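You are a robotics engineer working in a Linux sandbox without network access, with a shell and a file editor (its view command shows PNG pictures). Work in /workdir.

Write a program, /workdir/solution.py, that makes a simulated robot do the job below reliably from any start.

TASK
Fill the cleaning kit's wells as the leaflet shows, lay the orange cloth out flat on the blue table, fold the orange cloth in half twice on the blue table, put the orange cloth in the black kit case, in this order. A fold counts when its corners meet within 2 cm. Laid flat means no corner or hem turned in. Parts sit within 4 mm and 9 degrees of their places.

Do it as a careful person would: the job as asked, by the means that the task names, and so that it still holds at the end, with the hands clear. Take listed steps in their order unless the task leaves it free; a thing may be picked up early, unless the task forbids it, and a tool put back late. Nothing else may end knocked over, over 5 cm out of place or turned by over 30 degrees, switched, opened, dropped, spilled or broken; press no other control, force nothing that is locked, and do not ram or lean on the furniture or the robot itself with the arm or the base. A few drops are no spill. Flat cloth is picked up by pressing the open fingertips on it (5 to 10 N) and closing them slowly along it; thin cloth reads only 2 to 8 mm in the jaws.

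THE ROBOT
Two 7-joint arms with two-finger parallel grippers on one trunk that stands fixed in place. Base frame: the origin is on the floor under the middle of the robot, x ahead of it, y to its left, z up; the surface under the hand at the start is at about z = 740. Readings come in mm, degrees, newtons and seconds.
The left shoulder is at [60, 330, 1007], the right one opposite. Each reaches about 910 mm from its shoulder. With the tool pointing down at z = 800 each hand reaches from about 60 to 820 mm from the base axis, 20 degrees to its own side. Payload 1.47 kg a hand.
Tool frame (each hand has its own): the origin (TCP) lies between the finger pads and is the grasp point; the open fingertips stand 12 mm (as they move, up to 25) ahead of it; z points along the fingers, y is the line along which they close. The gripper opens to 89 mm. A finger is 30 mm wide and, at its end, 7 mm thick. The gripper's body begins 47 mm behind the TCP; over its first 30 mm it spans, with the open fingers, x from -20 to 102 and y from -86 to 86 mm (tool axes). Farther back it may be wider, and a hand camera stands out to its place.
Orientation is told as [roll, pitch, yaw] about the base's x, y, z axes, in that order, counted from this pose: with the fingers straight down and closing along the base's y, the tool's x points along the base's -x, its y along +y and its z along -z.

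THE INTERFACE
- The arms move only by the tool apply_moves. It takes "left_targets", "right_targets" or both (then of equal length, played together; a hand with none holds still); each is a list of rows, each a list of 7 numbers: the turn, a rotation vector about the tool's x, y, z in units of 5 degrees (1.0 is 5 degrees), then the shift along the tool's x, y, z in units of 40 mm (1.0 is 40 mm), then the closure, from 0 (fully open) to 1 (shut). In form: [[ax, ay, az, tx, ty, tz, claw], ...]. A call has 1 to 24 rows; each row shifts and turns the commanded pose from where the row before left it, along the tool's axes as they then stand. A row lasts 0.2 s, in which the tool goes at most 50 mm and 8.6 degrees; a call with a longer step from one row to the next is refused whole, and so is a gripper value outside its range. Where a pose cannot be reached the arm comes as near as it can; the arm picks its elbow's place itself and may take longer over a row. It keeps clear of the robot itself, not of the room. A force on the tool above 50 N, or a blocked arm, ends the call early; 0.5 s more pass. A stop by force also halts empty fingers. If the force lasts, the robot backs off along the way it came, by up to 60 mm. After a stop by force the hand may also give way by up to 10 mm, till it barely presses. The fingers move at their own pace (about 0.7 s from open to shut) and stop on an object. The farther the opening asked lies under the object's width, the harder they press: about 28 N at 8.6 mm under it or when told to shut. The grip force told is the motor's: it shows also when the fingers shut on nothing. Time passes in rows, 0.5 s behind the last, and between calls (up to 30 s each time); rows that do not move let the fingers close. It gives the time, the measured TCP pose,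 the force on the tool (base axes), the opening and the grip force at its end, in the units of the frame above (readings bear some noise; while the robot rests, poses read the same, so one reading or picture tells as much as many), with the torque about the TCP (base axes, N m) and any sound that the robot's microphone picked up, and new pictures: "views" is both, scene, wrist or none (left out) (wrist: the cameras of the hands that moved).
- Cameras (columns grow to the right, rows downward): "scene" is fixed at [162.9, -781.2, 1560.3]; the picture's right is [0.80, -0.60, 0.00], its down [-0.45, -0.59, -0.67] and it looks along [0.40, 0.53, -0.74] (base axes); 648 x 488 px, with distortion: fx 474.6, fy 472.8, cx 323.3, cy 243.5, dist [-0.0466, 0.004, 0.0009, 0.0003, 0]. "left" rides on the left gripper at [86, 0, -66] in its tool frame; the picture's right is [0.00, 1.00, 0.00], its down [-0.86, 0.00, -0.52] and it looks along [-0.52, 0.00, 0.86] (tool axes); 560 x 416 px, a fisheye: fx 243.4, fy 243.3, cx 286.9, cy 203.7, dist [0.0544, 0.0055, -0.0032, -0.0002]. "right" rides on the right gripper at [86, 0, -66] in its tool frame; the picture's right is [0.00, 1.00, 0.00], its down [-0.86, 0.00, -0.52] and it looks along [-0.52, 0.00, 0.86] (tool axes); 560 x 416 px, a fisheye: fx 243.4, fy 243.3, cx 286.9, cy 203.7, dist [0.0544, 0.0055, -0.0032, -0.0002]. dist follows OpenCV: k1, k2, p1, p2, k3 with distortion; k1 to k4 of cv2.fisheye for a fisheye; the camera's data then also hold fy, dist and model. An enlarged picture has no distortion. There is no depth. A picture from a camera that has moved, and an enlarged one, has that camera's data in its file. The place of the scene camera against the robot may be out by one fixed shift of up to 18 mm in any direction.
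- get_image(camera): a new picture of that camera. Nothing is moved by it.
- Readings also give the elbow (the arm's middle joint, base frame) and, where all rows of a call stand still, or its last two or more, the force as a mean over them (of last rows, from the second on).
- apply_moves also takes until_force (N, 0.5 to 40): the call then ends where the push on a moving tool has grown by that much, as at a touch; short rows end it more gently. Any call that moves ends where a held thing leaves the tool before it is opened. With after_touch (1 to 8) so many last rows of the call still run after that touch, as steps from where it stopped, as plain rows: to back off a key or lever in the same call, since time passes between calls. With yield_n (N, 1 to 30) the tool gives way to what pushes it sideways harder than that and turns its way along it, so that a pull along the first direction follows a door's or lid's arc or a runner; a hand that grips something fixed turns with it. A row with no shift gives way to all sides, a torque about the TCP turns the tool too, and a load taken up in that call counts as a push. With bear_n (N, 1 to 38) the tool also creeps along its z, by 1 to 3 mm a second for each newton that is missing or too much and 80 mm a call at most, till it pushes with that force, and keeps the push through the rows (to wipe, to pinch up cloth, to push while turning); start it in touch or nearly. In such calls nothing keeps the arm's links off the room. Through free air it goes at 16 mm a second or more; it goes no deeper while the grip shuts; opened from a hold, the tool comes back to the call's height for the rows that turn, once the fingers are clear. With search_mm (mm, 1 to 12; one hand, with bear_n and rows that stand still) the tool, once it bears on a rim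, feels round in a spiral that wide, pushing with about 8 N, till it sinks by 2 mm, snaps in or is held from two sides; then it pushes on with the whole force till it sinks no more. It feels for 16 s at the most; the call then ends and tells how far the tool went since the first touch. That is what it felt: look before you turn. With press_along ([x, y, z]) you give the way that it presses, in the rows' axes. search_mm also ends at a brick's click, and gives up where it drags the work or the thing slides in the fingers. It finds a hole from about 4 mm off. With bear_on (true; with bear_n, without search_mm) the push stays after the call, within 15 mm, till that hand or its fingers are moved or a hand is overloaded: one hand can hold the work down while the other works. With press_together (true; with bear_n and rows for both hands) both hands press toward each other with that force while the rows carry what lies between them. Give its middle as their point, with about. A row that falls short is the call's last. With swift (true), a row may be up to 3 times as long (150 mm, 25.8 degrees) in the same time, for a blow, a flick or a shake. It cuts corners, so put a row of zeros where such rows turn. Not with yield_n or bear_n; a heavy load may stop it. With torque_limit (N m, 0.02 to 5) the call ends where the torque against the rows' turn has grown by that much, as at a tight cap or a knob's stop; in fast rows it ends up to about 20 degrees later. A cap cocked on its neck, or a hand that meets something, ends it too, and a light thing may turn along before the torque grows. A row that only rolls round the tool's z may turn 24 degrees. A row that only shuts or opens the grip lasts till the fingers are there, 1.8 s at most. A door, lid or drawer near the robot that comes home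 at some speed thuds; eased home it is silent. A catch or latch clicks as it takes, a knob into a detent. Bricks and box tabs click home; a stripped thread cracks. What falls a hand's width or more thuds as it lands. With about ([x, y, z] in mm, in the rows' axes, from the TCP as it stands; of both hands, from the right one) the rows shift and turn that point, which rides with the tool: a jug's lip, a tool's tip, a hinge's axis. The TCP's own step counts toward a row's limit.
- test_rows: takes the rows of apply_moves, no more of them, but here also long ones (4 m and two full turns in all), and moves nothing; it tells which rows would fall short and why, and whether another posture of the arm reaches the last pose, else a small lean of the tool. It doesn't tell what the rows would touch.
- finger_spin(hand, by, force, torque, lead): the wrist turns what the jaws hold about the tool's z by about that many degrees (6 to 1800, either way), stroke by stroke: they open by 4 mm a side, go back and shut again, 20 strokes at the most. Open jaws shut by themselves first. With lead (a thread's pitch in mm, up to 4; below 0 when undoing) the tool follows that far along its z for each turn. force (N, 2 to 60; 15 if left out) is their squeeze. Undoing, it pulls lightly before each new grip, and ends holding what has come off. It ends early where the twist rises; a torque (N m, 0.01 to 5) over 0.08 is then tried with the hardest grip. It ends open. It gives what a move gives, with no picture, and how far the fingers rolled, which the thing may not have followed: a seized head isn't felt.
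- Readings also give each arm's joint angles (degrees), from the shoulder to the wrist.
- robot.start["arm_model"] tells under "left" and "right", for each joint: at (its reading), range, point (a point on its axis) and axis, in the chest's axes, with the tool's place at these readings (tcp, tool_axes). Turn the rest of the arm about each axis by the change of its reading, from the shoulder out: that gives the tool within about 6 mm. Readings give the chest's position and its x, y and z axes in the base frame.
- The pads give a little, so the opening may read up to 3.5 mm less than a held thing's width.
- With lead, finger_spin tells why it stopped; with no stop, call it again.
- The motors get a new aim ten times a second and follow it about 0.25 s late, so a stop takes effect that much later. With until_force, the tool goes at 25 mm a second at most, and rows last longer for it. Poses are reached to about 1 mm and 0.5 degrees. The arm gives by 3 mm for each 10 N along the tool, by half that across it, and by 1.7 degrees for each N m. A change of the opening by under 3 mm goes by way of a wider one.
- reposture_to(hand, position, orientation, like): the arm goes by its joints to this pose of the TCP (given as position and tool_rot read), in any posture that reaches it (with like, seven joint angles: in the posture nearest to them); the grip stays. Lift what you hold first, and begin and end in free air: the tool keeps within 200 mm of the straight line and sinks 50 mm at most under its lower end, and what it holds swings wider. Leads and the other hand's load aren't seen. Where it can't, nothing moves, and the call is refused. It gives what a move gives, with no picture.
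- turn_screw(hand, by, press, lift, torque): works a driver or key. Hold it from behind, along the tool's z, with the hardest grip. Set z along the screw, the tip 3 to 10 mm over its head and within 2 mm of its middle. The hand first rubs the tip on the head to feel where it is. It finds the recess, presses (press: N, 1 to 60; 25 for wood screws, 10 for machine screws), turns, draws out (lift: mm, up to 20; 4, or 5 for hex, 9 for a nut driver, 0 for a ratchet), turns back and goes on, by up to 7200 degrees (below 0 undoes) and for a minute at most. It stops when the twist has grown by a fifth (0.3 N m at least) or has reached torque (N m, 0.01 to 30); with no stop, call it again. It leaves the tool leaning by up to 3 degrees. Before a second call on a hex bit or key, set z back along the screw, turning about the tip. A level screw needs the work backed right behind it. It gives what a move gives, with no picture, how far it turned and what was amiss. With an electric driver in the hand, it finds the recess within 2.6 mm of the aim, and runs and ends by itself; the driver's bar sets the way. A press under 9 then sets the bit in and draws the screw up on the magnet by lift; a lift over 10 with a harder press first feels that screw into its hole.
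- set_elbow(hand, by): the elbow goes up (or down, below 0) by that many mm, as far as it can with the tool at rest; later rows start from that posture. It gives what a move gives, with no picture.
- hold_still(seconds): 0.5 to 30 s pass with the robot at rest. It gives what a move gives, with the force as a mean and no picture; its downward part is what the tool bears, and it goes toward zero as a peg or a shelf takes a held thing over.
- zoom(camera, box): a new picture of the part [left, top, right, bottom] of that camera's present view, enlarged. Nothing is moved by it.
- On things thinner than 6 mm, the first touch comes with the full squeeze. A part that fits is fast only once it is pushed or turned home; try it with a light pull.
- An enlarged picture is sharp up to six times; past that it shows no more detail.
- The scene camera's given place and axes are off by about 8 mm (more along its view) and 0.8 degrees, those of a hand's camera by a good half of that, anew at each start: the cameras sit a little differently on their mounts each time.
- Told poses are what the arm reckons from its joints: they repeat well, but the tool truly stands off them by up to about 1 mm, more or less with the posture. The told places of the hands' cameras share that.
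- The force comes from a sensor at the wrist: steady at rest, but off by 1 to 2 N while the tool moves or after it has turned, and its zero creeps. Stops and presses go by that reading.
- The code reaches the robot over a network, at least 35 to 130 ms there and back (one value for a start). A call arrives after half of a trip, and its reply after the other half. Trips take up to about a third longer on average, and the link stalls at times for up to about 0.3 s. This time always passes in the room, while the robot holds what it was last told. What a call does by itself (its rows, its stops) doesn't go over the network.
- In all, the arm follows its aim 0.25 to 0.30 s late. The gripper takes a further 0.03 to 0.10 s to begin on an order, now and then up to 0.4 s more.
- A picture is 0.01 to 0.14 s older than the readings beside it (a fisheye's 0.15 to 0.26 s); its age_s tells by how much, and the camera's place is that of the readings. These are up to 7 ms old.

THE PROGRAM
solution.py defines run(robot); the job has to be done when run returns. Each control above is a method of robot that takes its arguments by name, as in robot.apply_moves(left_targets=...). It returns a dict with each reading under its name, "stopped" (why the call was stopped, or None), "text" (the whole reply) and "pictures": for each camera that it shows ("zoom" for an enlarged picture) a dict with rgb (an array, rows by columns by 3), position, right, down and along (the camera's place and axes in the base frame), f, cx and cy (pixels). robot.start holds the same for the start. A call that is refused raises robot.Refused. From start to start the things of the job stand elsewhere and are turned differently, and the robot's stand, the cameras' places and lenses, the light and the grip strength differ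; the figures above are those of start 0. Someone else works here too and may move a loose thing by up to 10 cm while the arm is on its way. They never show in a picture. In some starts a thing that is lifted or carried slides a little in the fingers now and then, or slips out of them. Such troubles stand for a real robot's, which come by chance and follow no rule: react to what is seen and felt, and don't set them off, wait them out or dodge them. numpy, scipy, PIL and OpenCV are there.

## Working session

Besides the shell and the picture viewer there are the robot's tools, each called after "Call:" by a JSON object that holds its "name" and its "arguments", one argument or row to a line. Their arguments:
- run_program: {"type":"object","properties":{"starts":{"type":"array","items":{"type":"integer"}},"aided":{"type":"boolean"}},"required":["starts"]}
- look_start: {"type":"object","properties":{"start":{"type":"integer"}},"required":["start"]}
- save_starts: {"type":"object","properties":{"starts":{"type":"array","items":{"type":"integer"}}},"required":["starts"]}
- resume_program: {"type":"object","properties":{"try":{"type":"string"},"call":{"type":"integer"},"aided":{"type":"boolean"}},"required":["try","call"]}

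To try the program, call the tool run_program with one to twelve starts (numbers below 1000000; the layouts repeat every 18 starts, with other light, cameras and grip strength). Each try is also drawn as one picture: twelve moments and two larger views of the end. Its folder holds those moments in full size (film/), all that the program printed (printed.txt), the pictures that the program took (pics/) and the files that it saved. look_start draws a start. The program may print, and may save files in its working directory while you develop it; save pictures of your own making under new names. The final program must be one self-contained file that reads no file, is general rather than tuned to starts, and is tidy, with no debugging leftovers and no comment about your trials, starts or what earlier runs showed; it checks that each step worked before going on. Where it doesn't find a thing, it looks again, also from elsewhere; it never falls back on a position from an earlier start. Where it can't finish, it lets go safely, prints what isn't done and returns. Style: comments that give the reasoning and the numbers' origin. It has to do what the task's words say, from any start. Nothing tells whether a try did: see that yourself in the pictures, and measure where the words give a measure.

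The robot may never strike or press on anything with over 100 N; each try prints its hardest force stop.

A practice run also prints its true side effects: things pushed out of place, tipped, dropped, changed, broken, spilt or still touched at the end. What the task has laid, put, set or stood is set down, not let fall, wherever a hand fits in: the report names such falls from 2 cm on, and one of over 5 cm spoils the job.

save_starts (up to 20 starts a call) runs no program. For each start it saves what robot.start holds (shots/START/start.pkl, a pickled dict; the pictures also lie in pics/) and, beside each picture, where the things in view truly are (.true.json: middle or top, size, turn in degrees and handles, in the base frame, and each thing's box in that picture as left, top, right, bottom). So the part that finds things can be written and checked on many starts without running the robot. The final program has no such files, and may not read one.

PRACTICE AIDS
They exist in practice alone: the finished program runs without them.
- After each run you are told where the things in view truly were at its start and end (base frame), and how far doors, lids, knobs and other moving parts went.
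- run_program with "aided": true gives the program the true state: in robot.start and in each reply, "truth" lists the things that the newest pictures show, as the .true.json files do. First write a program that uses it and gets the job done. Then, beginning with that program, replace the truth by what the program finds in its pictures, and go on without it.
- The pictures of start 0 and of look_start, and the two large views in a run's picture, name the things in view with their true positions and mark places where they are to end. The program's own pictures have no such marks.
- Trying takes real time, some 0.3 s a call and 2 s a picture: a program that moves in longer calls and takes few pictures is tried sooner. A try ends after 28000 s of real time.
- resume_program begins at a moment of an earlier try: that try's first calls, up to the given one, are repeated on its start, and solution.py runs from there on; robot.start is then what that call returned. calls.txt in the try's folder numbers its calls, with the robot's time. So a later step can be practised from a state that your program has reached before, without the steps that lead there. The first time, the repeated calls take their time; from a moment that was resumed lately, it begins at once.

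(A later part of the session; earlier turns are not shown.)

View /workdir/pics/a.png

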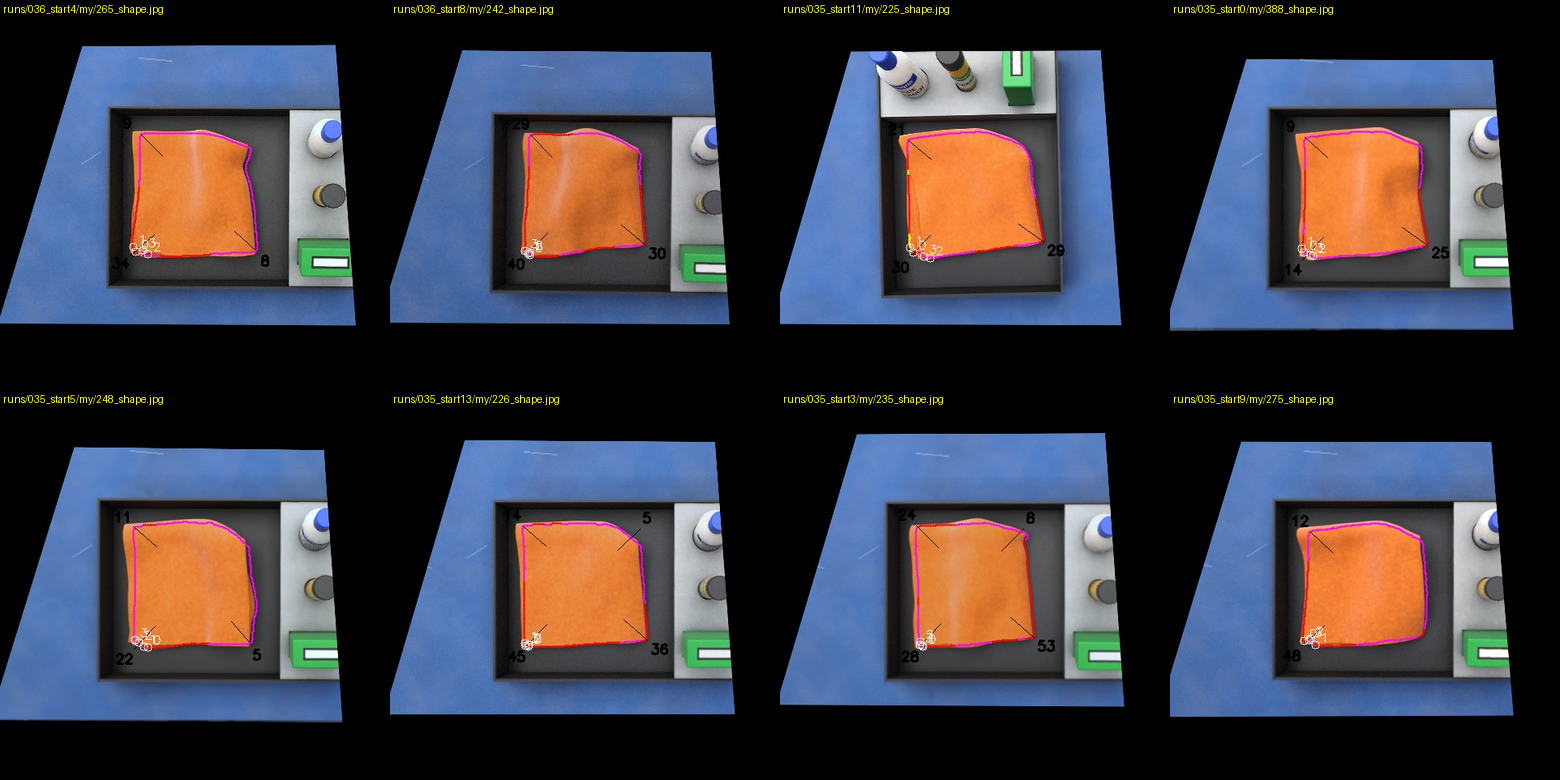

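```bash
cd /workdir && wc -l src/*.py && cat src/p1_base.py
```

```text
  267 src/p1_base.py
  210 src/p2_eyes.py
  313 src/p3_kit.py
  548 src/p4_cloth.py
   15 src/p5_run.py
 1353 total
"""Fill the cleaning kit, lay the orange cloth flat, fold it twice and put it in the case.

All seeing is done with the two wrist cameras, which are first calibrated on the grain of
the table. Lengths are in mm and angles in degrees, in the base frame.
"""
from collections import namedtuple
from contextlib import suppress
from itertools import combinations, permutations

import cv2
import numpy as np
from scipy.ndimage import gaussian_filter1d, map_coordinates
from scipy.optimize import least_squares
from scipy.spatial.transform import Rotation as Rot

HANDS = ('left', 'right')
OTHER = {'left': 'right', 'right': 'left'}
SIDEWAYS = {'left': 1.0, 'right': -1.0}
ABREAST = {'left': 270.0, 'right': 90.0}  # yaws that close along x, with the cameras facing apart
TABLE_Z = 740.0
MAX_GAP = 89.0
UP = np.array([0.0, 0.0, 1.0])
DOWN = np.diag([-1.0, 1.0, -1.0])  # the tool's axes at roll = pitch = yaw = 0
SHOULDER = {'left': np.array([60.0, 330.0, 1007.0]), 'right': np.array([60.0, -330.0, 1007.0])}


class Setback(Exception):
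    """A step did not go as planned; the caller looks again or gives up."""


# ---------------------------------------------------------------------------- geometry

def norm(v):
    return np.linalg.norm(v, axis=-1)


def unit(v):
    v = np.asarray(v, float)
    return v / np.maximum(norm(v), 1e-9)[..., None]


def heading(v):
    return float(np.degrees(np.arctan2(v[1], v[0])))


def direction(angle):
    return np.stack([np.cos(np.radians(angle)), np.sin(np.radians(angle))], -1)


def left_of(v):
    return np.stack([-v[..., 1], v[..., 0]], -1)


def cross(a, b):
    return np.sum(left_of(a) * b, -1)


def turned(v, angle):
    return np.asarray(v, float) @ direction(np.array([angle, angle + 90.0]))


def wrap(angle, period=360.0):
    return (angle + period / 2) % period - period / 2


def at(xy, z):
    """The point or points xy at the height z."""
    xy = np.asarray(xy, float)[..., :2]
    return np.concatenate([xy, np.full(xy.shape[:-1] + (1,), z)], -1)


def square(centre, half, z=TABLE_Z):
    return at([np.add(centre[:2], (i, j)) for i in (-half, 0, half) for j in (-half, 0, half)], z)


def pose(point, yaw, lean=(0.0, 0.0)):
    """A tool pose [x, y, z, yaw, lean x, lean y].

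    The yaw is not wrapped, so that it also tells how the last joint is wound. The fingers
    close along the heading yaw + 90 and point off the vertical toward the lean.
    """
    return np.array([*point[:3], yaw, *lean], float)


def lean_matrix(lean):
    return Rot.from_rotvec([lean[1], -lean[0], 0.0], degrees=True).as_matrix()


def tool_axes(q):
    return lean_matrix(q[4:]) @ Rot.from_euler('z', q[3], degrees=True).as_matrix() @ DOWN


def tip_length(gap):
    """How far the fingertips stand ahead of the TCP, as measured by touching the table."""
    return float(np.interp(gap, [0, 15, 30, 50, 70, 89], [24.6, 25.2, 25.2, 22.9, 18.8, 12.3]))


def mid_yaw(hand, point):
    """The yaw at which the last joint is in the middle of its range of 175 either way."""
    return 180.0 + heading(point[:2] - SHOULDER[hand][:2])


def stretch(hand, q):
    """Shoulder to wrist. By the arm model the wrist lies 247 behind the TCP and 76 aside."""
    z = tool_axes(q)[:, 2]
    v = q[:3] - 247.0 * z - SHOULDER[hand]
    return float(np.hypot(v @ z, norm(v - (v @ z) * z) - 76.0))


def within_reach(hand, q):
    """The pose, leant away from the shoulder till the arm is 25 short of its full 649."""
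    q = np.array(q, float)
    for _ in range(45):
        if stretch(hand, q) > 624.0:
            q[4:] += unit(q[:2] - SHOULDER[hand][:2])
    return q


def by_tips(hand, xy, height, yaw, lean=(0.0, 0.0), gap=0.0):
    """The pose within reach that puts the point between the fingertips at that height over xy."""
    tips = at(xy, TABLE_Z + height)
    q = pose(tips, yaw, lean)
    for _ in range(2):
        q = within_reach(hand, q)
        q[:3] = tips - tool_axes(q)[:, 2] * tip_length(gap)
    return q


# -------------------------------------------------------------------------------- arms

class Arms:
    """Moves the hands through poses in the base frame and keeps the newest readings."""

    def __init__(self, robot):
        self.robot = robot
        self.state = dict(robot.hold_still(seconds=0.5))
        self.opening = {hand: self.gap(hand) for hand in HANDS}

    def gap(self, hand):
        return self.state[hand + '_finger_gap']

    def torque(self, hand):
        return np.array(self.state[hand + '_torque'], float)

    def force(self, hand):
        return np.array(self.state[hand + '_ft_force'], float)

    def tcp(self, hand):
        return np.array(self.state[hand + '_position'], float)

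    def tips(self, hand):
        return self.tcp(hand) + self.axes(hand)[:, 2] * tip_length(self.gap(hand))

    def axes(self, hand):
        return Rot.from_euler('xyz', self.state[hand + '_tool_rot'], degrees=True).as_matrix() @ DOWN

    def pose(self, hand):
        point, axes = self.tcp(hand), self.axes(hand)
        lean = unit(axes[:2, 2]) * np.degrees(np.arccos(np.clip(-axes[2, 2], -1, 1)))
        yaw = heading((lean_matrix(lean).T @ axes @ DOWN)[:, 0])
        last_joint = self.state[hand + '_joint angles'][6]
        wound = mid_yaw(hand, point) + (last_joint if hand == 'left' else -last_joint)
        return pose(point, wound + wrap(yaw - wound), lean)

    def rows(self, paths, step, turn, gaps):
        """Rows of at most `step` mm and `turn` degrees that keep the hands in time."""
        dense = {hand: [self.pose(hand)] for hand in paths}
        for goals in zip(*(np.atleast_2d(path) for path in paths.values())):
            ways = [within_reach(hand, goal) - dense[hand][-1] for hand, goal in zip(paths, goals)]
            count = max(max(norm(w[:3]) / step, (abs(w[3]) + norm(w[4:])) / turn) for w in ways)
            shares = np.linspace(0, 1, max(int(np.ceil(count)), 1) + 1)[1:]
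            for hand, way in zip(paths, ways):
                dense[hand] += list(dense[hand][-1] + np.outer(shares, way))
        rows = {hand: [] for hand in paths}
        for hand, poses in dense.items():
            openings = np.linspace(self.opening[hand], gaps.get(hand, self.opening[hand]), len(poses))
            for a, b, gap in zip(poses, poses[1:], openings[1:]):
                back = tool_axes(a).T
                spin = Rot.from_matrix(back @ tool_axes(b)).as_rotvec(degrees=True)
                rows[hand].append([*spin / 5, *back @ (b[:3] - a[:3]) / 40, self.claw(gap)])
        return rows

    @staticmethod
    def claw(gap):
        return np.clip(1 - gap / MAX_GAP, 0, 1)

    def play(self, rows, **options):
        """Send the rows, 24 to a call. Gives the reason if they were cut short."""
        for first in range(0, len(next(iter(rows.values()))), 24):
            chunk = {hand: np.array(r[first:first + 24], float) for hand, r in rows.items()}
            targets = {hand + '_targets': r.tolist() for hand, r in chunk.items()}
            self.state.update(self.robot.apply_moves(**targets, **options))
            self.opening.update({hand: (1 - r[-1, 6]) * MAX_GAP for hand, r in chunk.items()})
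            if self.state['stopped']:
                break
        return self.state['stopped']

    def feel(self, paths, step=45.0, turn=8.0, gaps=None, **options):
        """A move that may well be stopped, as by a touch."""
        return self.play(self.rows(paths, step, turn, gaps or {}), **options)

    def move(self, paths, **options):
        """A move that has to arrive."""
        stopped = self.feel(paths, **options)
        if stopped:
            raise Setback(stopped)
        for hand, path in paths.items():
            if norm(self.tcp(hand) - np.atleast_2d(path)[-1, :3]) > 12:
                raise Setback(f'the {hand} hand fell short of its goal')

    def shifted(self, hand, xy=(0.0, 0.0), z=0.0):
        return self.pose(hand) + [xy[0], xy[1], z, 0, 0, 0]

    def grip(self, gaps, rows=1, **options):
        """Set the openings with the hands at rest."""
        ramps = {hand: np.linspace(self.opening[hand], gap, rows + 1)[1:] for hand, gap in gaps.items()}
        still = {hand: [[0] * 6 + [self.claw(g)] for g in ramp] for hand, ramp in ramps.items()}
        return self.play(still, **options)

    def bear(self, hands, force):
        """Creep out of free air till the fingers press with that force.

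        Gives what to ask for to keep it up: the sensor's zero creeps by up to 3 N.
        """
        def pushes():
            return np.array([-self.axes(hand)[:, 2] @ self.force(hand) for hand in hands])

        free = pushes()
        asked = float(max(force + free.max(), 1))
        for _ in range(4):
            self.grip({hand: self.opening[hand] for hand in hands}, rows=8, bear_n=asked)
            if min(pushes() - free) > 0.7 * force:
                break
        return asked

    def travel(self, goals, height=TABLE_Z + 135, **options):
        """Up, across and down. At 135 the fingertips pass 20 over the tallest part."""
        paths = {}
        for hand, goal in goals.items():
            paths[hand] = np.array([self.pose(hand), goal, goal])
            paths[hand][:2, 2] = np.maximum(paths[hand][:2, 2], height)
        self.move(paths, **options)

    def park(self, hand):
        """Take the hand out of the other one's way and view."""
        goal = pose([400, SIDEWAYS[hand] * 480 + 100, 1020], ABREAST[hand])
        if norm(self.tcp(hand) - goal[:3]) > 20:
            try:
                self.travel({hand: goal})
            except Setback:
                self.reposture(hand, goal)
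            self.straighten(hand)

    def straighten(self, hand):
        """Over many moves the upper arm rolls, till the elbow hangs down to the table; undo that."""
        if abs(self.state[hand + '_joint angles'][2]) > 30:
            with suppress(self.robot.Refused):
                self.reposture(hand, self.pose(hand))

    def reposture(self, hand, q):
        """Go to a pose in the plain elbow-up posture, from which rows reach the whole table."""
        sign = -1 if hand == 'left' else 1
        middle = mid_yaw(hand, q)
        like = np.array([sign * (middle - 180), -10, 0, 120, 0, 70, sign * (middle - q[3])])
        angles = Rot.from_matrix(tool_axes(q) @ DOWN).as_euler('xyz', degrees=True)
        self.state.update(self.robot.reposture_to(
            hand=hand, position=q[:3].tolist(), orientation=angles.tolist(), like=like.tolist()))
```

```bash
cd /workdir && cat src/p2_eyes.py src/p3_kit.py
```

```text
# ----------------------------------------------------------------------------- cameras

TABLE_RGB = np.array([80.0, 115.0, 175.0])  # pictures are balanced so that the table has this colour
COLOURS = {  # ranges of hue, saturation and value in balanced pictures
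    'table': ((205, 232), (0.32, 0.75), (0.42, 1.0)),
    'cap blue': ((223, 250), (0.55, 1.0), (0.35, 1.0)),
    'green': ((95, 178), (0.35, 1.0), (0.12, 1.0)),
    'amber': ((35, 60), (0.50, 1.0), (0.20, 1.0)),
    'orange': ((-25, 34), (0.20, 1.0), (0.10, 1.0)),
    'white': ((-60, 300), (0.0, 0.25), (0.55, 1.0)),
    'dark': ((-60, 300), (0.0, 0.30), (0.0, 0.52)),
}


def coloured(rgb, name):
    hsv = cv2.cvtColor(cv2.GaussianBlur(rgb, (0, 0), 0.8).astype(np.float32) / 255, cv2.COLOR_RGB2HSV)
    hsv[..., 0] = (hsv[..., 0] + 60) % 360 - 60
    low, high = np.array(COLOURS[name], np.float32).T
    return np.all((hsv >= low) & (hsv <= high), -1)


def disc(radius):
    return cv2.getStructuringElement(cv2.MORPH_ELLIPSE, (2 * radius + 1,) * 2)


def camera_axes(pic):
    return np.array([pic['right'], pic['down'], pic['along']], float)


def project(pic, points):
    x, y, z = np.moveaxis((np.asarray(points, float) - pic['position']) @ camera_axes(pic).T, -1, 0)
    if pic.get('model') == 'fisheye':
        radius = np.maximum(np.hypot(x, y), 1e-9)
        angle = np.arctan2(radius, z)
        scale = angle * np.polyval([*pic['dist'][::-1], 1.0], angle ** 2) / radius
    else:
        scale = 1 / np.maximum(z, 1.0)
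    return np.stack([pic['cx'] + pic['f'] * x * scale, pic['cy'] + pic.get('fy', pic['f']) * y * scale], -1)


def rays(pic, pixels):
    return unit(at((np.asarray(pixels) - [pic['cx'], pic['cy']]) / pic['f'], 1.0) @ camera_axes(pic))


def on_plane(pic, pixels, z):
    way = rays(pic, pixels)
    return pic['position'] + way * (z - pic['position'][2]) / way[..., 2:]


def remounted(pic, mount):
    """The picture with its camera shifted (mount[:3]) and turned (mount[3:]) in its own axes."""
    axes = camera_axes(pic)
    right, down, along = Rot.from_rotvec(mount[3:], degrees=True).as_matrix().T @ axes
    return dict(pic, position=pic['position'] + mount[:3] @ axes, right=right, down=down, along=along)


class Grid:
    """A square patch of a level plane; rows run along x and columns along y."""

    def __init__(self, centre, half, cell=1.0):
        self.cell = cell
        self.origin = np.asarray(centre[:2], float) - half
        self.xy = self.point(np.moveaxis(np.indices((int(2 * half / cell) + 1,) * 2), 0, -1))

    def point(self, index):
        return self.origin + np.asarray(index) * self.cell

    def draw(self, pic, z=TABLE_Z, image=None):
        """The picture, or an image made from it, as it falls on the plane at height z."""
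        pixels = project(pic, at(self.xy, z)).clip(-9, 9999).astype(np.float32)
        image = pic['rgb'] if image is None else image.astype(np.float32)
        return cv2.remap(image, pixels, None, cv2.INTER_LINEAR)

    def seen(self, pic, z=TABLE_Z):
        return self.draw(pic, z, np.ones(pic['rgb'].shape[:2])) > 0.99

    def share(self, pic, colour, z=TABLE_Z):
        return self.draw(pic, z, coloured(pic['rgb'], colour))

    def read(self, image, points):
        index = np.moveaxis((np.asarray(points) - self.origin) / self.cell, -1, 0)
        return map_coordinates(image, index, order=1, mode='nearest')


def table_matches(first, second, grid):
    """Pixel pairs at which two pictures show the same patch of the bare table."""
    size, reach = 24, 26  # half a patch, and twice the shift that an ill-mounted camera causes
    bare, grain = [], []
    for pic in (first, second):
        mask = cv2.erode((cv2.blur(grid.share(pic, 'table'), (7, 7)) > 0.5).astype(np.float32), disc(6))
        rgb = np.log(grid.draw(pic) + np.float32(8))
        tint = rgb[..., 0] - rgb[..., 2]  # shows the mottling, but not the arms' shadows
        mean = cv2.GaussianBlur(tint * mask, (0, 0), 8) / (cv2.GaussianBlur(mask, (0, 0), 8) + 1e-6)
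        grain.append((cv2.GaussianBlur(tint, (0, 0), 1) - mean) * mask)
        bare.append(mask)
    edge, pairs = size + reach, []
    for i in range(edge, len(grid.xy) - edge, size):
        for j in range(edge, len(grid.xy) - edge, size):
            patch = np.s_[i - size:i + size + 1, j - size:j + size + 1]
            if min(mask[patch].mean() for mask in bare) < 0.97:
                continue
            around = grain[1][i - edge:i + edge + 1, j - edge:j + edge + 1]
            score = cv2.matchTemplate(around, grain[0][patch], cv2.TM_CCOEFF_NORMED)
            _, best, _, (col, row) = cv2.minMaxLoc(score)
            if best > 0.5 and 0 < min(row, col) and max(row, col) < 2 * reach:
                before, _, after = np.array([score[row - 1:row + 2, col], score[row, col - 1:col + 2]]).T
                peak = (row, col) + 0.5 * (after - before) / (2 * best - before - after + 1e-9)
                places = at(grid.point([(i, j), peak - reach + (i, j)]), TABLE_Z)
                pairs.append([project(first, places[0]), project(second, places[1])])
    return np.array(pairs).reshape(-1, 2, 2)


def mismatch(first, second, pairs):
    """How far apart the pairs fall on the table, scaled so that lower cameras gain nothing."""
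    gaps = on_plane(first, pairs[:, 0], TABLE_Z) - on_plane(second, pairs[:, 1], TABLE_Z)
    return gaps[:, :2].ravel() * 900 / (first['position'][2] + second['position'][2] - 2 * TABLE_Z)


def robust_fit(misfit, start):
    rough = least_squares(misfit, start, loss='soft_l1', f_scale=0.5).x
    return least_squares(misfit, rough, loss='cauchy', f_scale=0.7).x


class Eyes:
    """Takes enlarged wrist pictures, corrected for the camera's mount and colour cast."""

    def __init__(self, arms):
        self.arms = arms
        self.mount = {hand: np.zeros(6) for hand in HANDS}
        self.gain = {hand: np.ones(3) for hand in HANDS}
        self.lens = {}  # each camera's data, in its tool's frame
        for hand in HANDS:
            pic, axes = arms.robot.get_image(camera=hand)['pictures'][hand], arms.axes(hand)
            right, down, along = camera_axes(pic) @ axes
            place = (pic['position'] - arms.tcp(hand)) @ axes
            self.lens[hand] = dict(pic, position=place, right=right, down=down, along=along)

    def shot(self, hand, points):
        """A picture that just holds these points."""
        lens = self.lens[hand]
        pixels = project(lens, (points - self.arms.tcp(hand)) @ self.arms.axes(hand))
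        size = np.array(lens['rgb'].shape[1::-1])
        low = np.clip(pixels.min(0), 0, size - 20)
        box = [int(v) for v in (*low, *np.clip(pixels.max(0), low + 20, size))]
        pic = self.arms.robot.zoom(camera=hand, box=box)['pictures']['zoom']
        return self.corrected(hand, pic)

    def corrected(self, hand, pic):
        rgb = np.clip(pic['rgb'] * self.gain[hand], 0, 255).astype(np.uint8)
        return remounted(dict(pic, rgb=rgb), self.mount[hand])

    def over(self, hand, xy, height, yaw=180.0, tilt=13.0):
        """The pose that puts the camera at that height over xy.

        The fingers hide the lower part of the view; a tilt of 13 centres the rest on xy.
        """
        q = pose(at(xy, TABLE_Z + height), yaw, -tilt * direction(yaw))
        q[:3] -= tool_axes(q) @ self.lens[hand]['position']
        return q

    def stations(self, hand, xy, height, spread):
        """Three poses in a triangle over xy, so that height shows as parallax in any direction."""
        apex = -1.4 if xy[0] > 450 else 1.4  # on the side where the arm has room
        poses = [self.over(hand, xy + spread * np.array([ahead, aside]), height, tilt=13 - 10 * ahead)
                 for ahead, aside in ((0, -1), (apex, 0), (0, 1))]
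        return poses if self.arms.tcp(hand)[1] < xy[1] else poses[::-1]

    def views(self, hand, xy, half, height=450.0):
        pics = []
        for q in self.stations(hand, np.asarray(xy[:2], float), height, 0.27 * height):
            with suppress(Setback):  # a picture from as far as the hand got will do
                self.arms.travel({hand: q}, gaps={hand: MAX_GAP})
            if not pics:
                self.arms.straighten(hand)
            pics.append(self.shot(hand, square(xy, half)))
        return pics

    def calibrate(self):
        """Find the mount errors that make four views of the table agree. Gives the views."""
        centre = {'left': np.array([520.0, 260.0]), 'right': np.array([540.0, -200.0])}
        pics = {hand: [] for hand in HANDS}
        for aside, turn, height in ((0, -90, 450), (-120, 0, 450), (120, 0, 450), (0, 90, 340)):
            goals = {hand: self.over(hand, centre[hand] + (0, aside), height, 180 + sign * turn)
                     for hand, sign in zip(HANDS, (1, -1))}
            if not pics['left']:
                for hand in HANDS:
                    self.arms.reposture(hand, goals[hand])
            self.arms.move(goals, gaps=dict.fromkeys(HANDS, MAX_GAP))
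            for hand in HANDS:
                pics[hand].append(self.shot(hand, square(centre[hand], 0.7 * height)))
        for hand in HANDS:
            table = np.concatenate([pic['rgb'][coloured(pic['rgb'], 'table')] for pic in pics[hand]])
            if len(table) < 10000:
                raise Setback('the blue table is not in view')
            self.gain[hand] = TABLE_RGB / np.median(table, 0)
            self.mount[hand] = self.best_mount(pics[hand], Grid(centre[hand], 280))
        return {hand: [self.corrected(hand, pic) for pic in pics[hand]] for hand in HANDS}

    @staticmethod
    def best_mount(pics, grid):
        matches = [(a, b, table_matches(a, b, grid)) for a, b in combinations(pics, 2)]

        def misfit(mount):
            gaps = [mismatch(remounted(a, mount), remounted(b, mount), pairs) for a, b, pairs in matches]
            # The mounts are said to be off by some 5 mm and half a degree.
            return np.concatenate(gaps + [mount / [10, 10, 10, 1, 1, 1]])

        return robust_fit(misfit, np.zeros(6))


# --------------------------------------------------------------------------------- kit

# The kit's sizes were triangulated from wrist pictures. The case's frame has its origin in
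# the middle of the case and its first axis pointing from the tray to the wells.
CASE_HALF = np.array([140.0, 102.0])
TRAY_MIDDLE, TRAY_HALF = np.array([-36.0, 0.0]), 97.0
INSERT_MIDDLE, INSERT_HALF = np.array([100.5, 0.0]), np.array([38.0, 100.0])
FLOOR_Z, INSERT_Z, RIM_Z = TABLE_Z + 4, TABLE_Z + 28, TABLE_Z + 30

# half: of its footprint. grip: the TCP's height over its foot, which keeps the fingertips
# above the insert. mark: the colour that tells it from afar, with that patch's least and
# greatest area and its height. top: the colour and area of the patch in the middle of its top.
Part = namedtuple('Part', 'name round half height grip well mark mark_area mark_height top top_area')
PARTS = (  # in the leaflet's order
    Part('solvent bottle', True, (17, 17), 87, 61, (102, 62), 'cap blue', (140, 600), 81, 'cap blue', 250),
    Part('swab tube', True, (11.5, 11.5), 82, 63, (102, 2), 'amber', (110, 1900), 35, 'dark', 410),
    Part('reel cleaner', False, (28, 14), 72, 62, (102, -60), 'green', (800, 6000), 36, 'white', 270),
)


def outline(middle, half, is_round=False):
    """Points some 4 mm apart round a circle or rectangle, and the outward normals there."""
    if is_round:
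        normals = direction(np.arange(0, 360, 12))
        return middle + normals * half[0], normals
    points, normals = [], []
    for normal in direction(np.arange(0, 360, 90)):
        length = abs(left_of(normal)) @ half - 4
        for along in np.arange(-length, length + 1, 4):
            points.append(middle + normal * half + along * left_of(normal))
            normals.append(normal)
    return np.array(points), np.array(normals)


class Case(namedtuple('Case', 'xy yaw')):
    def point(self, local):
        return self.xy + turned(local, self.yaw)

    def distance(self, points):
        """How far the points lie outside the case."""
        return norm(np.maximum(abs(turned(points - self.xy, -self.yaw)) - CASE_HALF, 0))

    def fitted(self, pics, reach, only=None):
        """Fit the pale insert's edges, or with the yaw kept the rim of one part's well only."""
        rims = [outline(np.array(p.well), np.add(p.half, 0.6), p.round) for p in ([only] if only else PARTS)]
        edges = [(p, -n) for p, n in rims] + ([] if only else [outline(INSERT_MIDDLE, INSERT_HALF)])
        local, darkward = (np.concatenate(e) for e in zip(*edges))
        case = self
        for span in (reach, reach / 2, 2.5):
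            steps = np.arange(-span, span, 0.25)
            points, normals = case.point(local), turned(darkward, case.yaw)
            lines = at(points[:, None] + steps[:, None] * normals[:, None], INSERT_Z)
            pale = np.concatenate([map_coordinates(pic['rgb'].min(2).astype(float),
                                                   project(pic, lines).T[::-1], order=1, mode='nearest').T
                                   for pic in pics])
            drop = -gaussian_filter1d(pale, 2, order=1) / 0.25
            clear = drop.max(1) > 10  # grey levels per mm; the grain makes less than half of that
            if clear.mean() < 0.3:
                return None
            lever = np.radians(np.sum(left_of(points - case.xy) * normals, 1)) * (only is None)
            effect = np.tile(np.column_stack([normals, lever]), (len(pics), 1))[clear]
            found = steps[drop.argmax(1)][clear]
            change = robust_fit(lambda c: np.append(effect @ c - found, 0.01 * c), np.zeros(3))
            case = Case(case.xy + change[:2], case.yaw + change[2])
        return case if np.sum(abs(effect @ change - found) < 1.5) > 0.35 * len(clear) else None


def find_case(pics, centre):
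    """Match a dark tray beside a pale insert, with table all round, at every place and yaw."""
    grid = Grid(centre, 400, 4.0)
    seen = np.maximum(sum(grid.seen(pic, INSERT_Z).astype(np.float32) for pic in pics), 1)
    shares = [sum(grid.share(pic, colour, INSERT_Z) for pic in pics) / seen
              for colour in ('dark', 'white', 'table')]
    best, case = 0.2, None
    for yaw in range(0, 360, 5):
        local = turned(Grid((0, 0), 200, grid.cell).xy, -yaw)
        outside = np.max(abs(local) - CASE_HALF, -1)
        zones = (np.all(abs(local - TRAY_MIDDLE) < TRAY_HALF, -1),
                 np.all(abs(local - INSERT_MIDDLE) < INSERT_HALF, -1), (outside > 4) & (outside < 24))
        score = np.prod([cv2.filter2D(share, -1, zone / zone.sum(), borderType=cv2.BORDER_CONSTANT)
                         for share, zone in zip(shares, zones)], 0)
        if score.max() > best:
            best, case = score.max(), Case(grid.xy.reshape(-1, 2)[score.argmax()], yaw)
    return case and case.fitted(pics, 14)


def find_mark(pics, part):
    """Triangulate the part's mark. The drawings on the leaflet are too small to pass for it."""
    sightings = []
    for number, pic in enumerate(pics):
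        mask = cv2.morphologyEx(coloured(pic['rgb'], part.mark).astype(np.uint8), cv2.MORPH_OPEN, disc(1))
        _, _, stats, middles = cv2.connectedComponentsWithStats(cv2.morphologyEx(mask, cv2.MORPH_CLOSE, disc(5)))
        for label in np.argsort(-stats[1:, cv2.CC_STAT_AREA])[:6] + 1:
            way = rays(pic, middles[label])
            solid_angle = stats[label, cv2.CC_STAT_AREA] * (way @ pic['along']) ** 3 / pic['f'] ** 2
            sightings.append((number, pic['position'], np.eye(3) - np.outer(way, way), solid_angle))
    best, mark = 0.0, None
    for group in (*combinations(sightings, 2), *combinations(sightings, 3)):
        numbers, origins, across, solid_angles = (np.array(column) for column in zip(*group))
        if len(set(numbers)) < len(group):
            continue
        point = np.linalg.lstsq(across.sum(0), np.einsum('nij,nj->i', across, origins), rcond=None)[0]
        miss = norm(np.einsum('nij,nj->ni', across, point - origins)).max()
        areas = solid_angles * norm(point - origins) ** 2
        fits = (miss < 10 and -5 < point[2] - TABLE_Z < 125 and areas.min() > 0.2 * part.mark_area[0]
                and part.mark_area[0] < areas.max() < part.mark_area[1])
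        score = np.sqrt(areas).sum() * (1 - miss / 30)
        if fits and score > best:
            best, mark = score, point
    return mark


def patch_near(grid, mask, xy, area):
    """The middle and the heading of the nearest patch of about that area, if there is one."""
    count, labels, stats, _ = cv2.connectedComponentsWithStats(mask.astype(np.uint8))
    patches = [grid.xy[labels == label] for label in range(1, count)
               if 0.55 < stats[label, cv2.CC_STAT_AREA] * grid.cell ** 2 / area < 2.2]
    if not patches:
        return None
    points = min(patches, key=lambda p: norm(p.mean(0) - xy))
    return points.mean(0), heading(np.linalg.eigh(np.cov(points.T))[1][:, 1])


class Table:
    """Where the table top is free: places that some picture shows bare or under the cloth."""

    def __init__(self, pics):
        self.grid = Grid((550, 50), 640, 4.0)
        self.free = np.zeros(self.grid.xy.shape[:2], bool)
        self.add(pics)

    def add(self, pics):
        for pic in pics:
            self.free |= self.grid.share(pic, 'table') + self.grid.share(pic, 'orange') > 0.5

    def clearance(self, case):
        """A map of the distance to the table's edge and the leaflet; case and parts don't count."""
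        free = (self.free | (case.distance(self.grid.xy) < 20)).astype(np.uint8)
        free = cv2.morphologyEx(cv2.medianBlur(free, 5), cv2.MORPH_CLOSE, disc(10))
        return cv2.distanceTransform(free, cv2.DIST_L2, 5) * self.grid.cell


class Kit:
    """Stands the three parts in their wells with the right hand."""
    HAND = 'right'
    CARRY_Z = TABLE_Z + 118  # a part's foot clears the seated bottle even after sliding 25 in the fingers
    SEARCH = np.array([(560, -180), (520, -360), (560, 20), (660, -220)], float)  # covers its reach

    def __init__(self, arms, eyes, table):
        self.arms, self.eyes, self.table = arms, eyes, table
        self.case, self.marks = None, {}

    def survey(self):
        """Find the case and the parts afresh, since any of them may have been moved."""
        pics, case, self.marks = [], None, {}
        for centre in self.SEARCH:
            pics = pics[-2:] + self.eyes.views(self.HAND, centre, 330)
            self.table.add(pics[-3:])
            case = case or find_case(pics[-3:], centre)
            for part in PARTS:
                mark = None if part in self.marks else find_mark(pics, part)
                if mark is not None:
                    self.marks[part] = mark
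            if case and len(self.marks) == len(PARTS):
                break
        if not case:
            raise Setback('the kit case is not to be seen')
        self.case = case

    def seated(self, part):
        return part in self.marks and norm(self.marks[part][:2] - self.case.point(part.well)) < 18

    def fill(self):
        self.arms.park(OTHER[self.HAND])
        for _ in range(12):
            self.survey()
            missing = [part for part in PARTS if not self.seated(part)]
            found = [part for part in missing if part in self.marks]
            if not found:
                break
            try:
                self.insert(found[0], self.pick(found[0]))
            except Setback as setback:
                print(f'{found[0].name}: {setback}')
                self.put_back(found[0])
        if missing:
            raise Setback('not in its well: ' + ', '.join(part.name for part in missing))

    def top(self, part, xy):
        """The middle and heading of the part's top, as the camera sees it from where it is."""
        z = self.foot(xy) + part.height
        pic, grid = self.eyes.shot(self.HAND, square(xy, 45, z)), Grid(xy, 45, 0.3)
        mask = cv2.morphologyEx(grid.share(pic, part.top, z), cv2.MORPH_OPEN, disc(8)) > 0.5
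        found = patch_near(grid, mask, xy, part.top_area)
        if not found:
            raise Setback('it is no longer where it was seen')
        return found

    def still_there(self, part, xy):
        """Whether the part's colour shows where it should, and hardly anywhere else near by."""
        levels = (self.foot(xy), self.foot(xy) + part.height)
        pic = self.eyes.shot(self.HAND, np.vstack([square(xy, 45, z) for z in levels]))
        ring = outline(xy, [norm(part.half)], True)[0]
        hull = cv2.convexHull(project(pic, np.vstack([at(ring, z) for z in levels])).astype(np.int32))
        mask = coloured(pic['rgb'], part.mark)
        inside = cv2.fillConvexPoly(np.zeros(mask.shape, np.uint8), hull, 1) & mask
        return inside.mean() > max(0.003, 0.7 * mask.mean())

    def foot(self, xy):
        """The height of what a part at xy stands on."""
        if self.case.distance(xy) > 0:
            return TABLE_Z
        on_insert = turned(xy - self.case.xy, -self.case.yaw)[0] > INSERT_MIDDLE[0] - INSERT_HALF[0]
        return INSERT_Z if on_insert else FLOOR_Z

    def room(self, part, xy, yaw, gap):
        """How much room the hand has there, counted up to 20 mm."""
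        # In the hand's own plan: the knuckles stand 30 outside the pads, the camera 102 to one side.
        knuckles = xy + turned(outline(np.zeros(2), np.array([15, gap / 2 + 30]))[0], yaw)
        body = xy + turned([(-102, 20), (-102, -20), (45, 0)], yaw)
        room = self.table.grid.read(self.table.clearance(self.case), np.vstack([knuckles, body])).min()
        for other, mark in self.marks.items():
            if other != part:
                room = min(room, norm(knuckles - mark[:2]).min() - other.half[0])
        return min(room, 20.0)

    def pick(self, part):
        """Lift the part. Gives the hand's yaw against the part's long side."""
        arms, hand = self.arms, self.HAND
        xy = self.marks[part][:2]
        foot = self.foot(xy)
        for _ in range(3):  # from straight above, an error of height doesn't shift the top
            arms.travel({hand: self.eyes.over(hand, xy, foot - TABLE_Z + 225, tilt=0)})
            before, (xy, long_side) = xy, self.top(part, xy)
            if norm(xy - before) < 6:
                break
        # Each grip is a yaw and the width that it closes on; the jaws open 9 mm wider a side.
        if part.round:
            grips = [(yaw, 2 * part.half[0]) for yaw in range(75, 286, 15)]
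        else:
            grips = [(180 + wrap(long_side + turn, 180), 2 * half) for turn, half in zip((90, 0), part.half)]
        yaw, width = max(grips, key=lambda g: self.room(part, xy, g[0], g[1] + 18) - abs(g[0] - 180) / 40 - g[1] / 8)
        arms.travel({hand: pose(at(xy, foot + part.height + 38), yaw)}, gaps={hand: width + 18})
        if not self.still_there(part, xy):
            raise Setback('it was moved')
        arms.move({hand: pose(at(xy, foot + part.grip), yaw)}, step=10, until_force=6)
        arms.grip({hand: 0})
        if abs(arms.gap(hand) - width + 1) > 5:
            arms.grip({hand: width + 18})
            raise Setback('the fingers did not close on it')
        arms.move({hand: arms.shifted(hand, z=self.CARRY_Z - foot)}, step=25)
        return yaw - long_side

    def insert(self, part, twist):
        arms, hand = self.arms, self.HAND

        def yaw():
            return 180.0 if part.round else 180 + wrap(self.case.yaw + twist + 45, 180) - 45

        for _ in range(3):
            well = self.case.point(part.well)
            above = self.eyes.over(hand, well, 0, yaw(), tilt=0)
            above[2] = self.CARRY_Z + part.grip
            arms.move({hand: above}, step=22)
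            pic = self.eyes.shot(hand, square(well, 110, INSERT_Z))
            case = self.case.fitted([pic], 10)
            case = case and case.fitted([pic], 3, only=part)
            if not case:
                raise Setback('the case is no longer where it was seen')
            self.case = case
            if norm(case.point(part.well) - well) < 6:
                break
        well = self.case.point(part.well)
        arms.move({hand: [pose(at(well, above[2]), yaw()), pose(at(well, INSERT_Z + part.grip + 30), yaw())]}, step=25)
        home = FLOOR_Z + part.grip
        for _ in range(8):
            free, creep = arms.torque(hand), np.clip(arms.force(hand)[2], -3, 3)
            arms.feel({hand: pose(at(well, home - 12), yaw())}, step=3, until_force=4)
            arms.grip({hand: 0}, rows=4, bear_n=7 + creep)
            contact = left_of((arms.torque(hand) - free)[:2])
            if arms.tcp(hand)[2] < home + 12 or self.walled_in():
                return self.let_go()
            # It stands on the rim. The torque tells on which side, and the play is about 1.5 mm.
            well = well - 1.3 * unit(contact)
            arms.move({hand: pose(at(well, arms.tcp(hand)[2] + 6), yaw())})
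        raise Setback('it did not go into its well')

    def walled_in(self):
        """Whether the part meets a wall both ways, for its height says little once it has slid in the fingers."""
        arms, hand = self.arms, self.HAND
        standing, lifted = arms.pose(hand), arms.shifted(hand, z=5)
        way, forces = arms.axes(hand)[:, 1], []
        for shift in (-3, 3):
            arms.feel({hand: [lifted, lifted + [*(way * shift), 0, 0, 0]]}, step=3)
            forces.append(arms.force(hand) @ way)
        arms.feel({hand: [lifted, standing]}, step=3)
        return forces[0] - forces[1] > 3

    def let_go(self):
        self.arms.grip({self.HAND: self.arms.gap(self.HAND) + 14})
        self.arms.move({self.HAND: self.arms.shifted(self.HAND, z=70)}, step=20)

    def put_back(self, part):
        """After a setback, stand what the hand still holds where it came from."""
        arms, hand = self.arms, self.HAND
        if arms.opening[hand] < 1 and arms.gap(hand) > 10:
            xy, yaw = self.marks[part][:2], arms.pose(hand)[3]
            z = self.foot(xy) + part.grip
            arms.travel({hand: pose(at(xy, z + 25), yaw)}, height=self.CARRY_Z + part.grip, step=30)
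            arms.feel({hand: pose(at(xy, z - 10), yaw)}, step=3, until_force=4)
            self.let_go()
```

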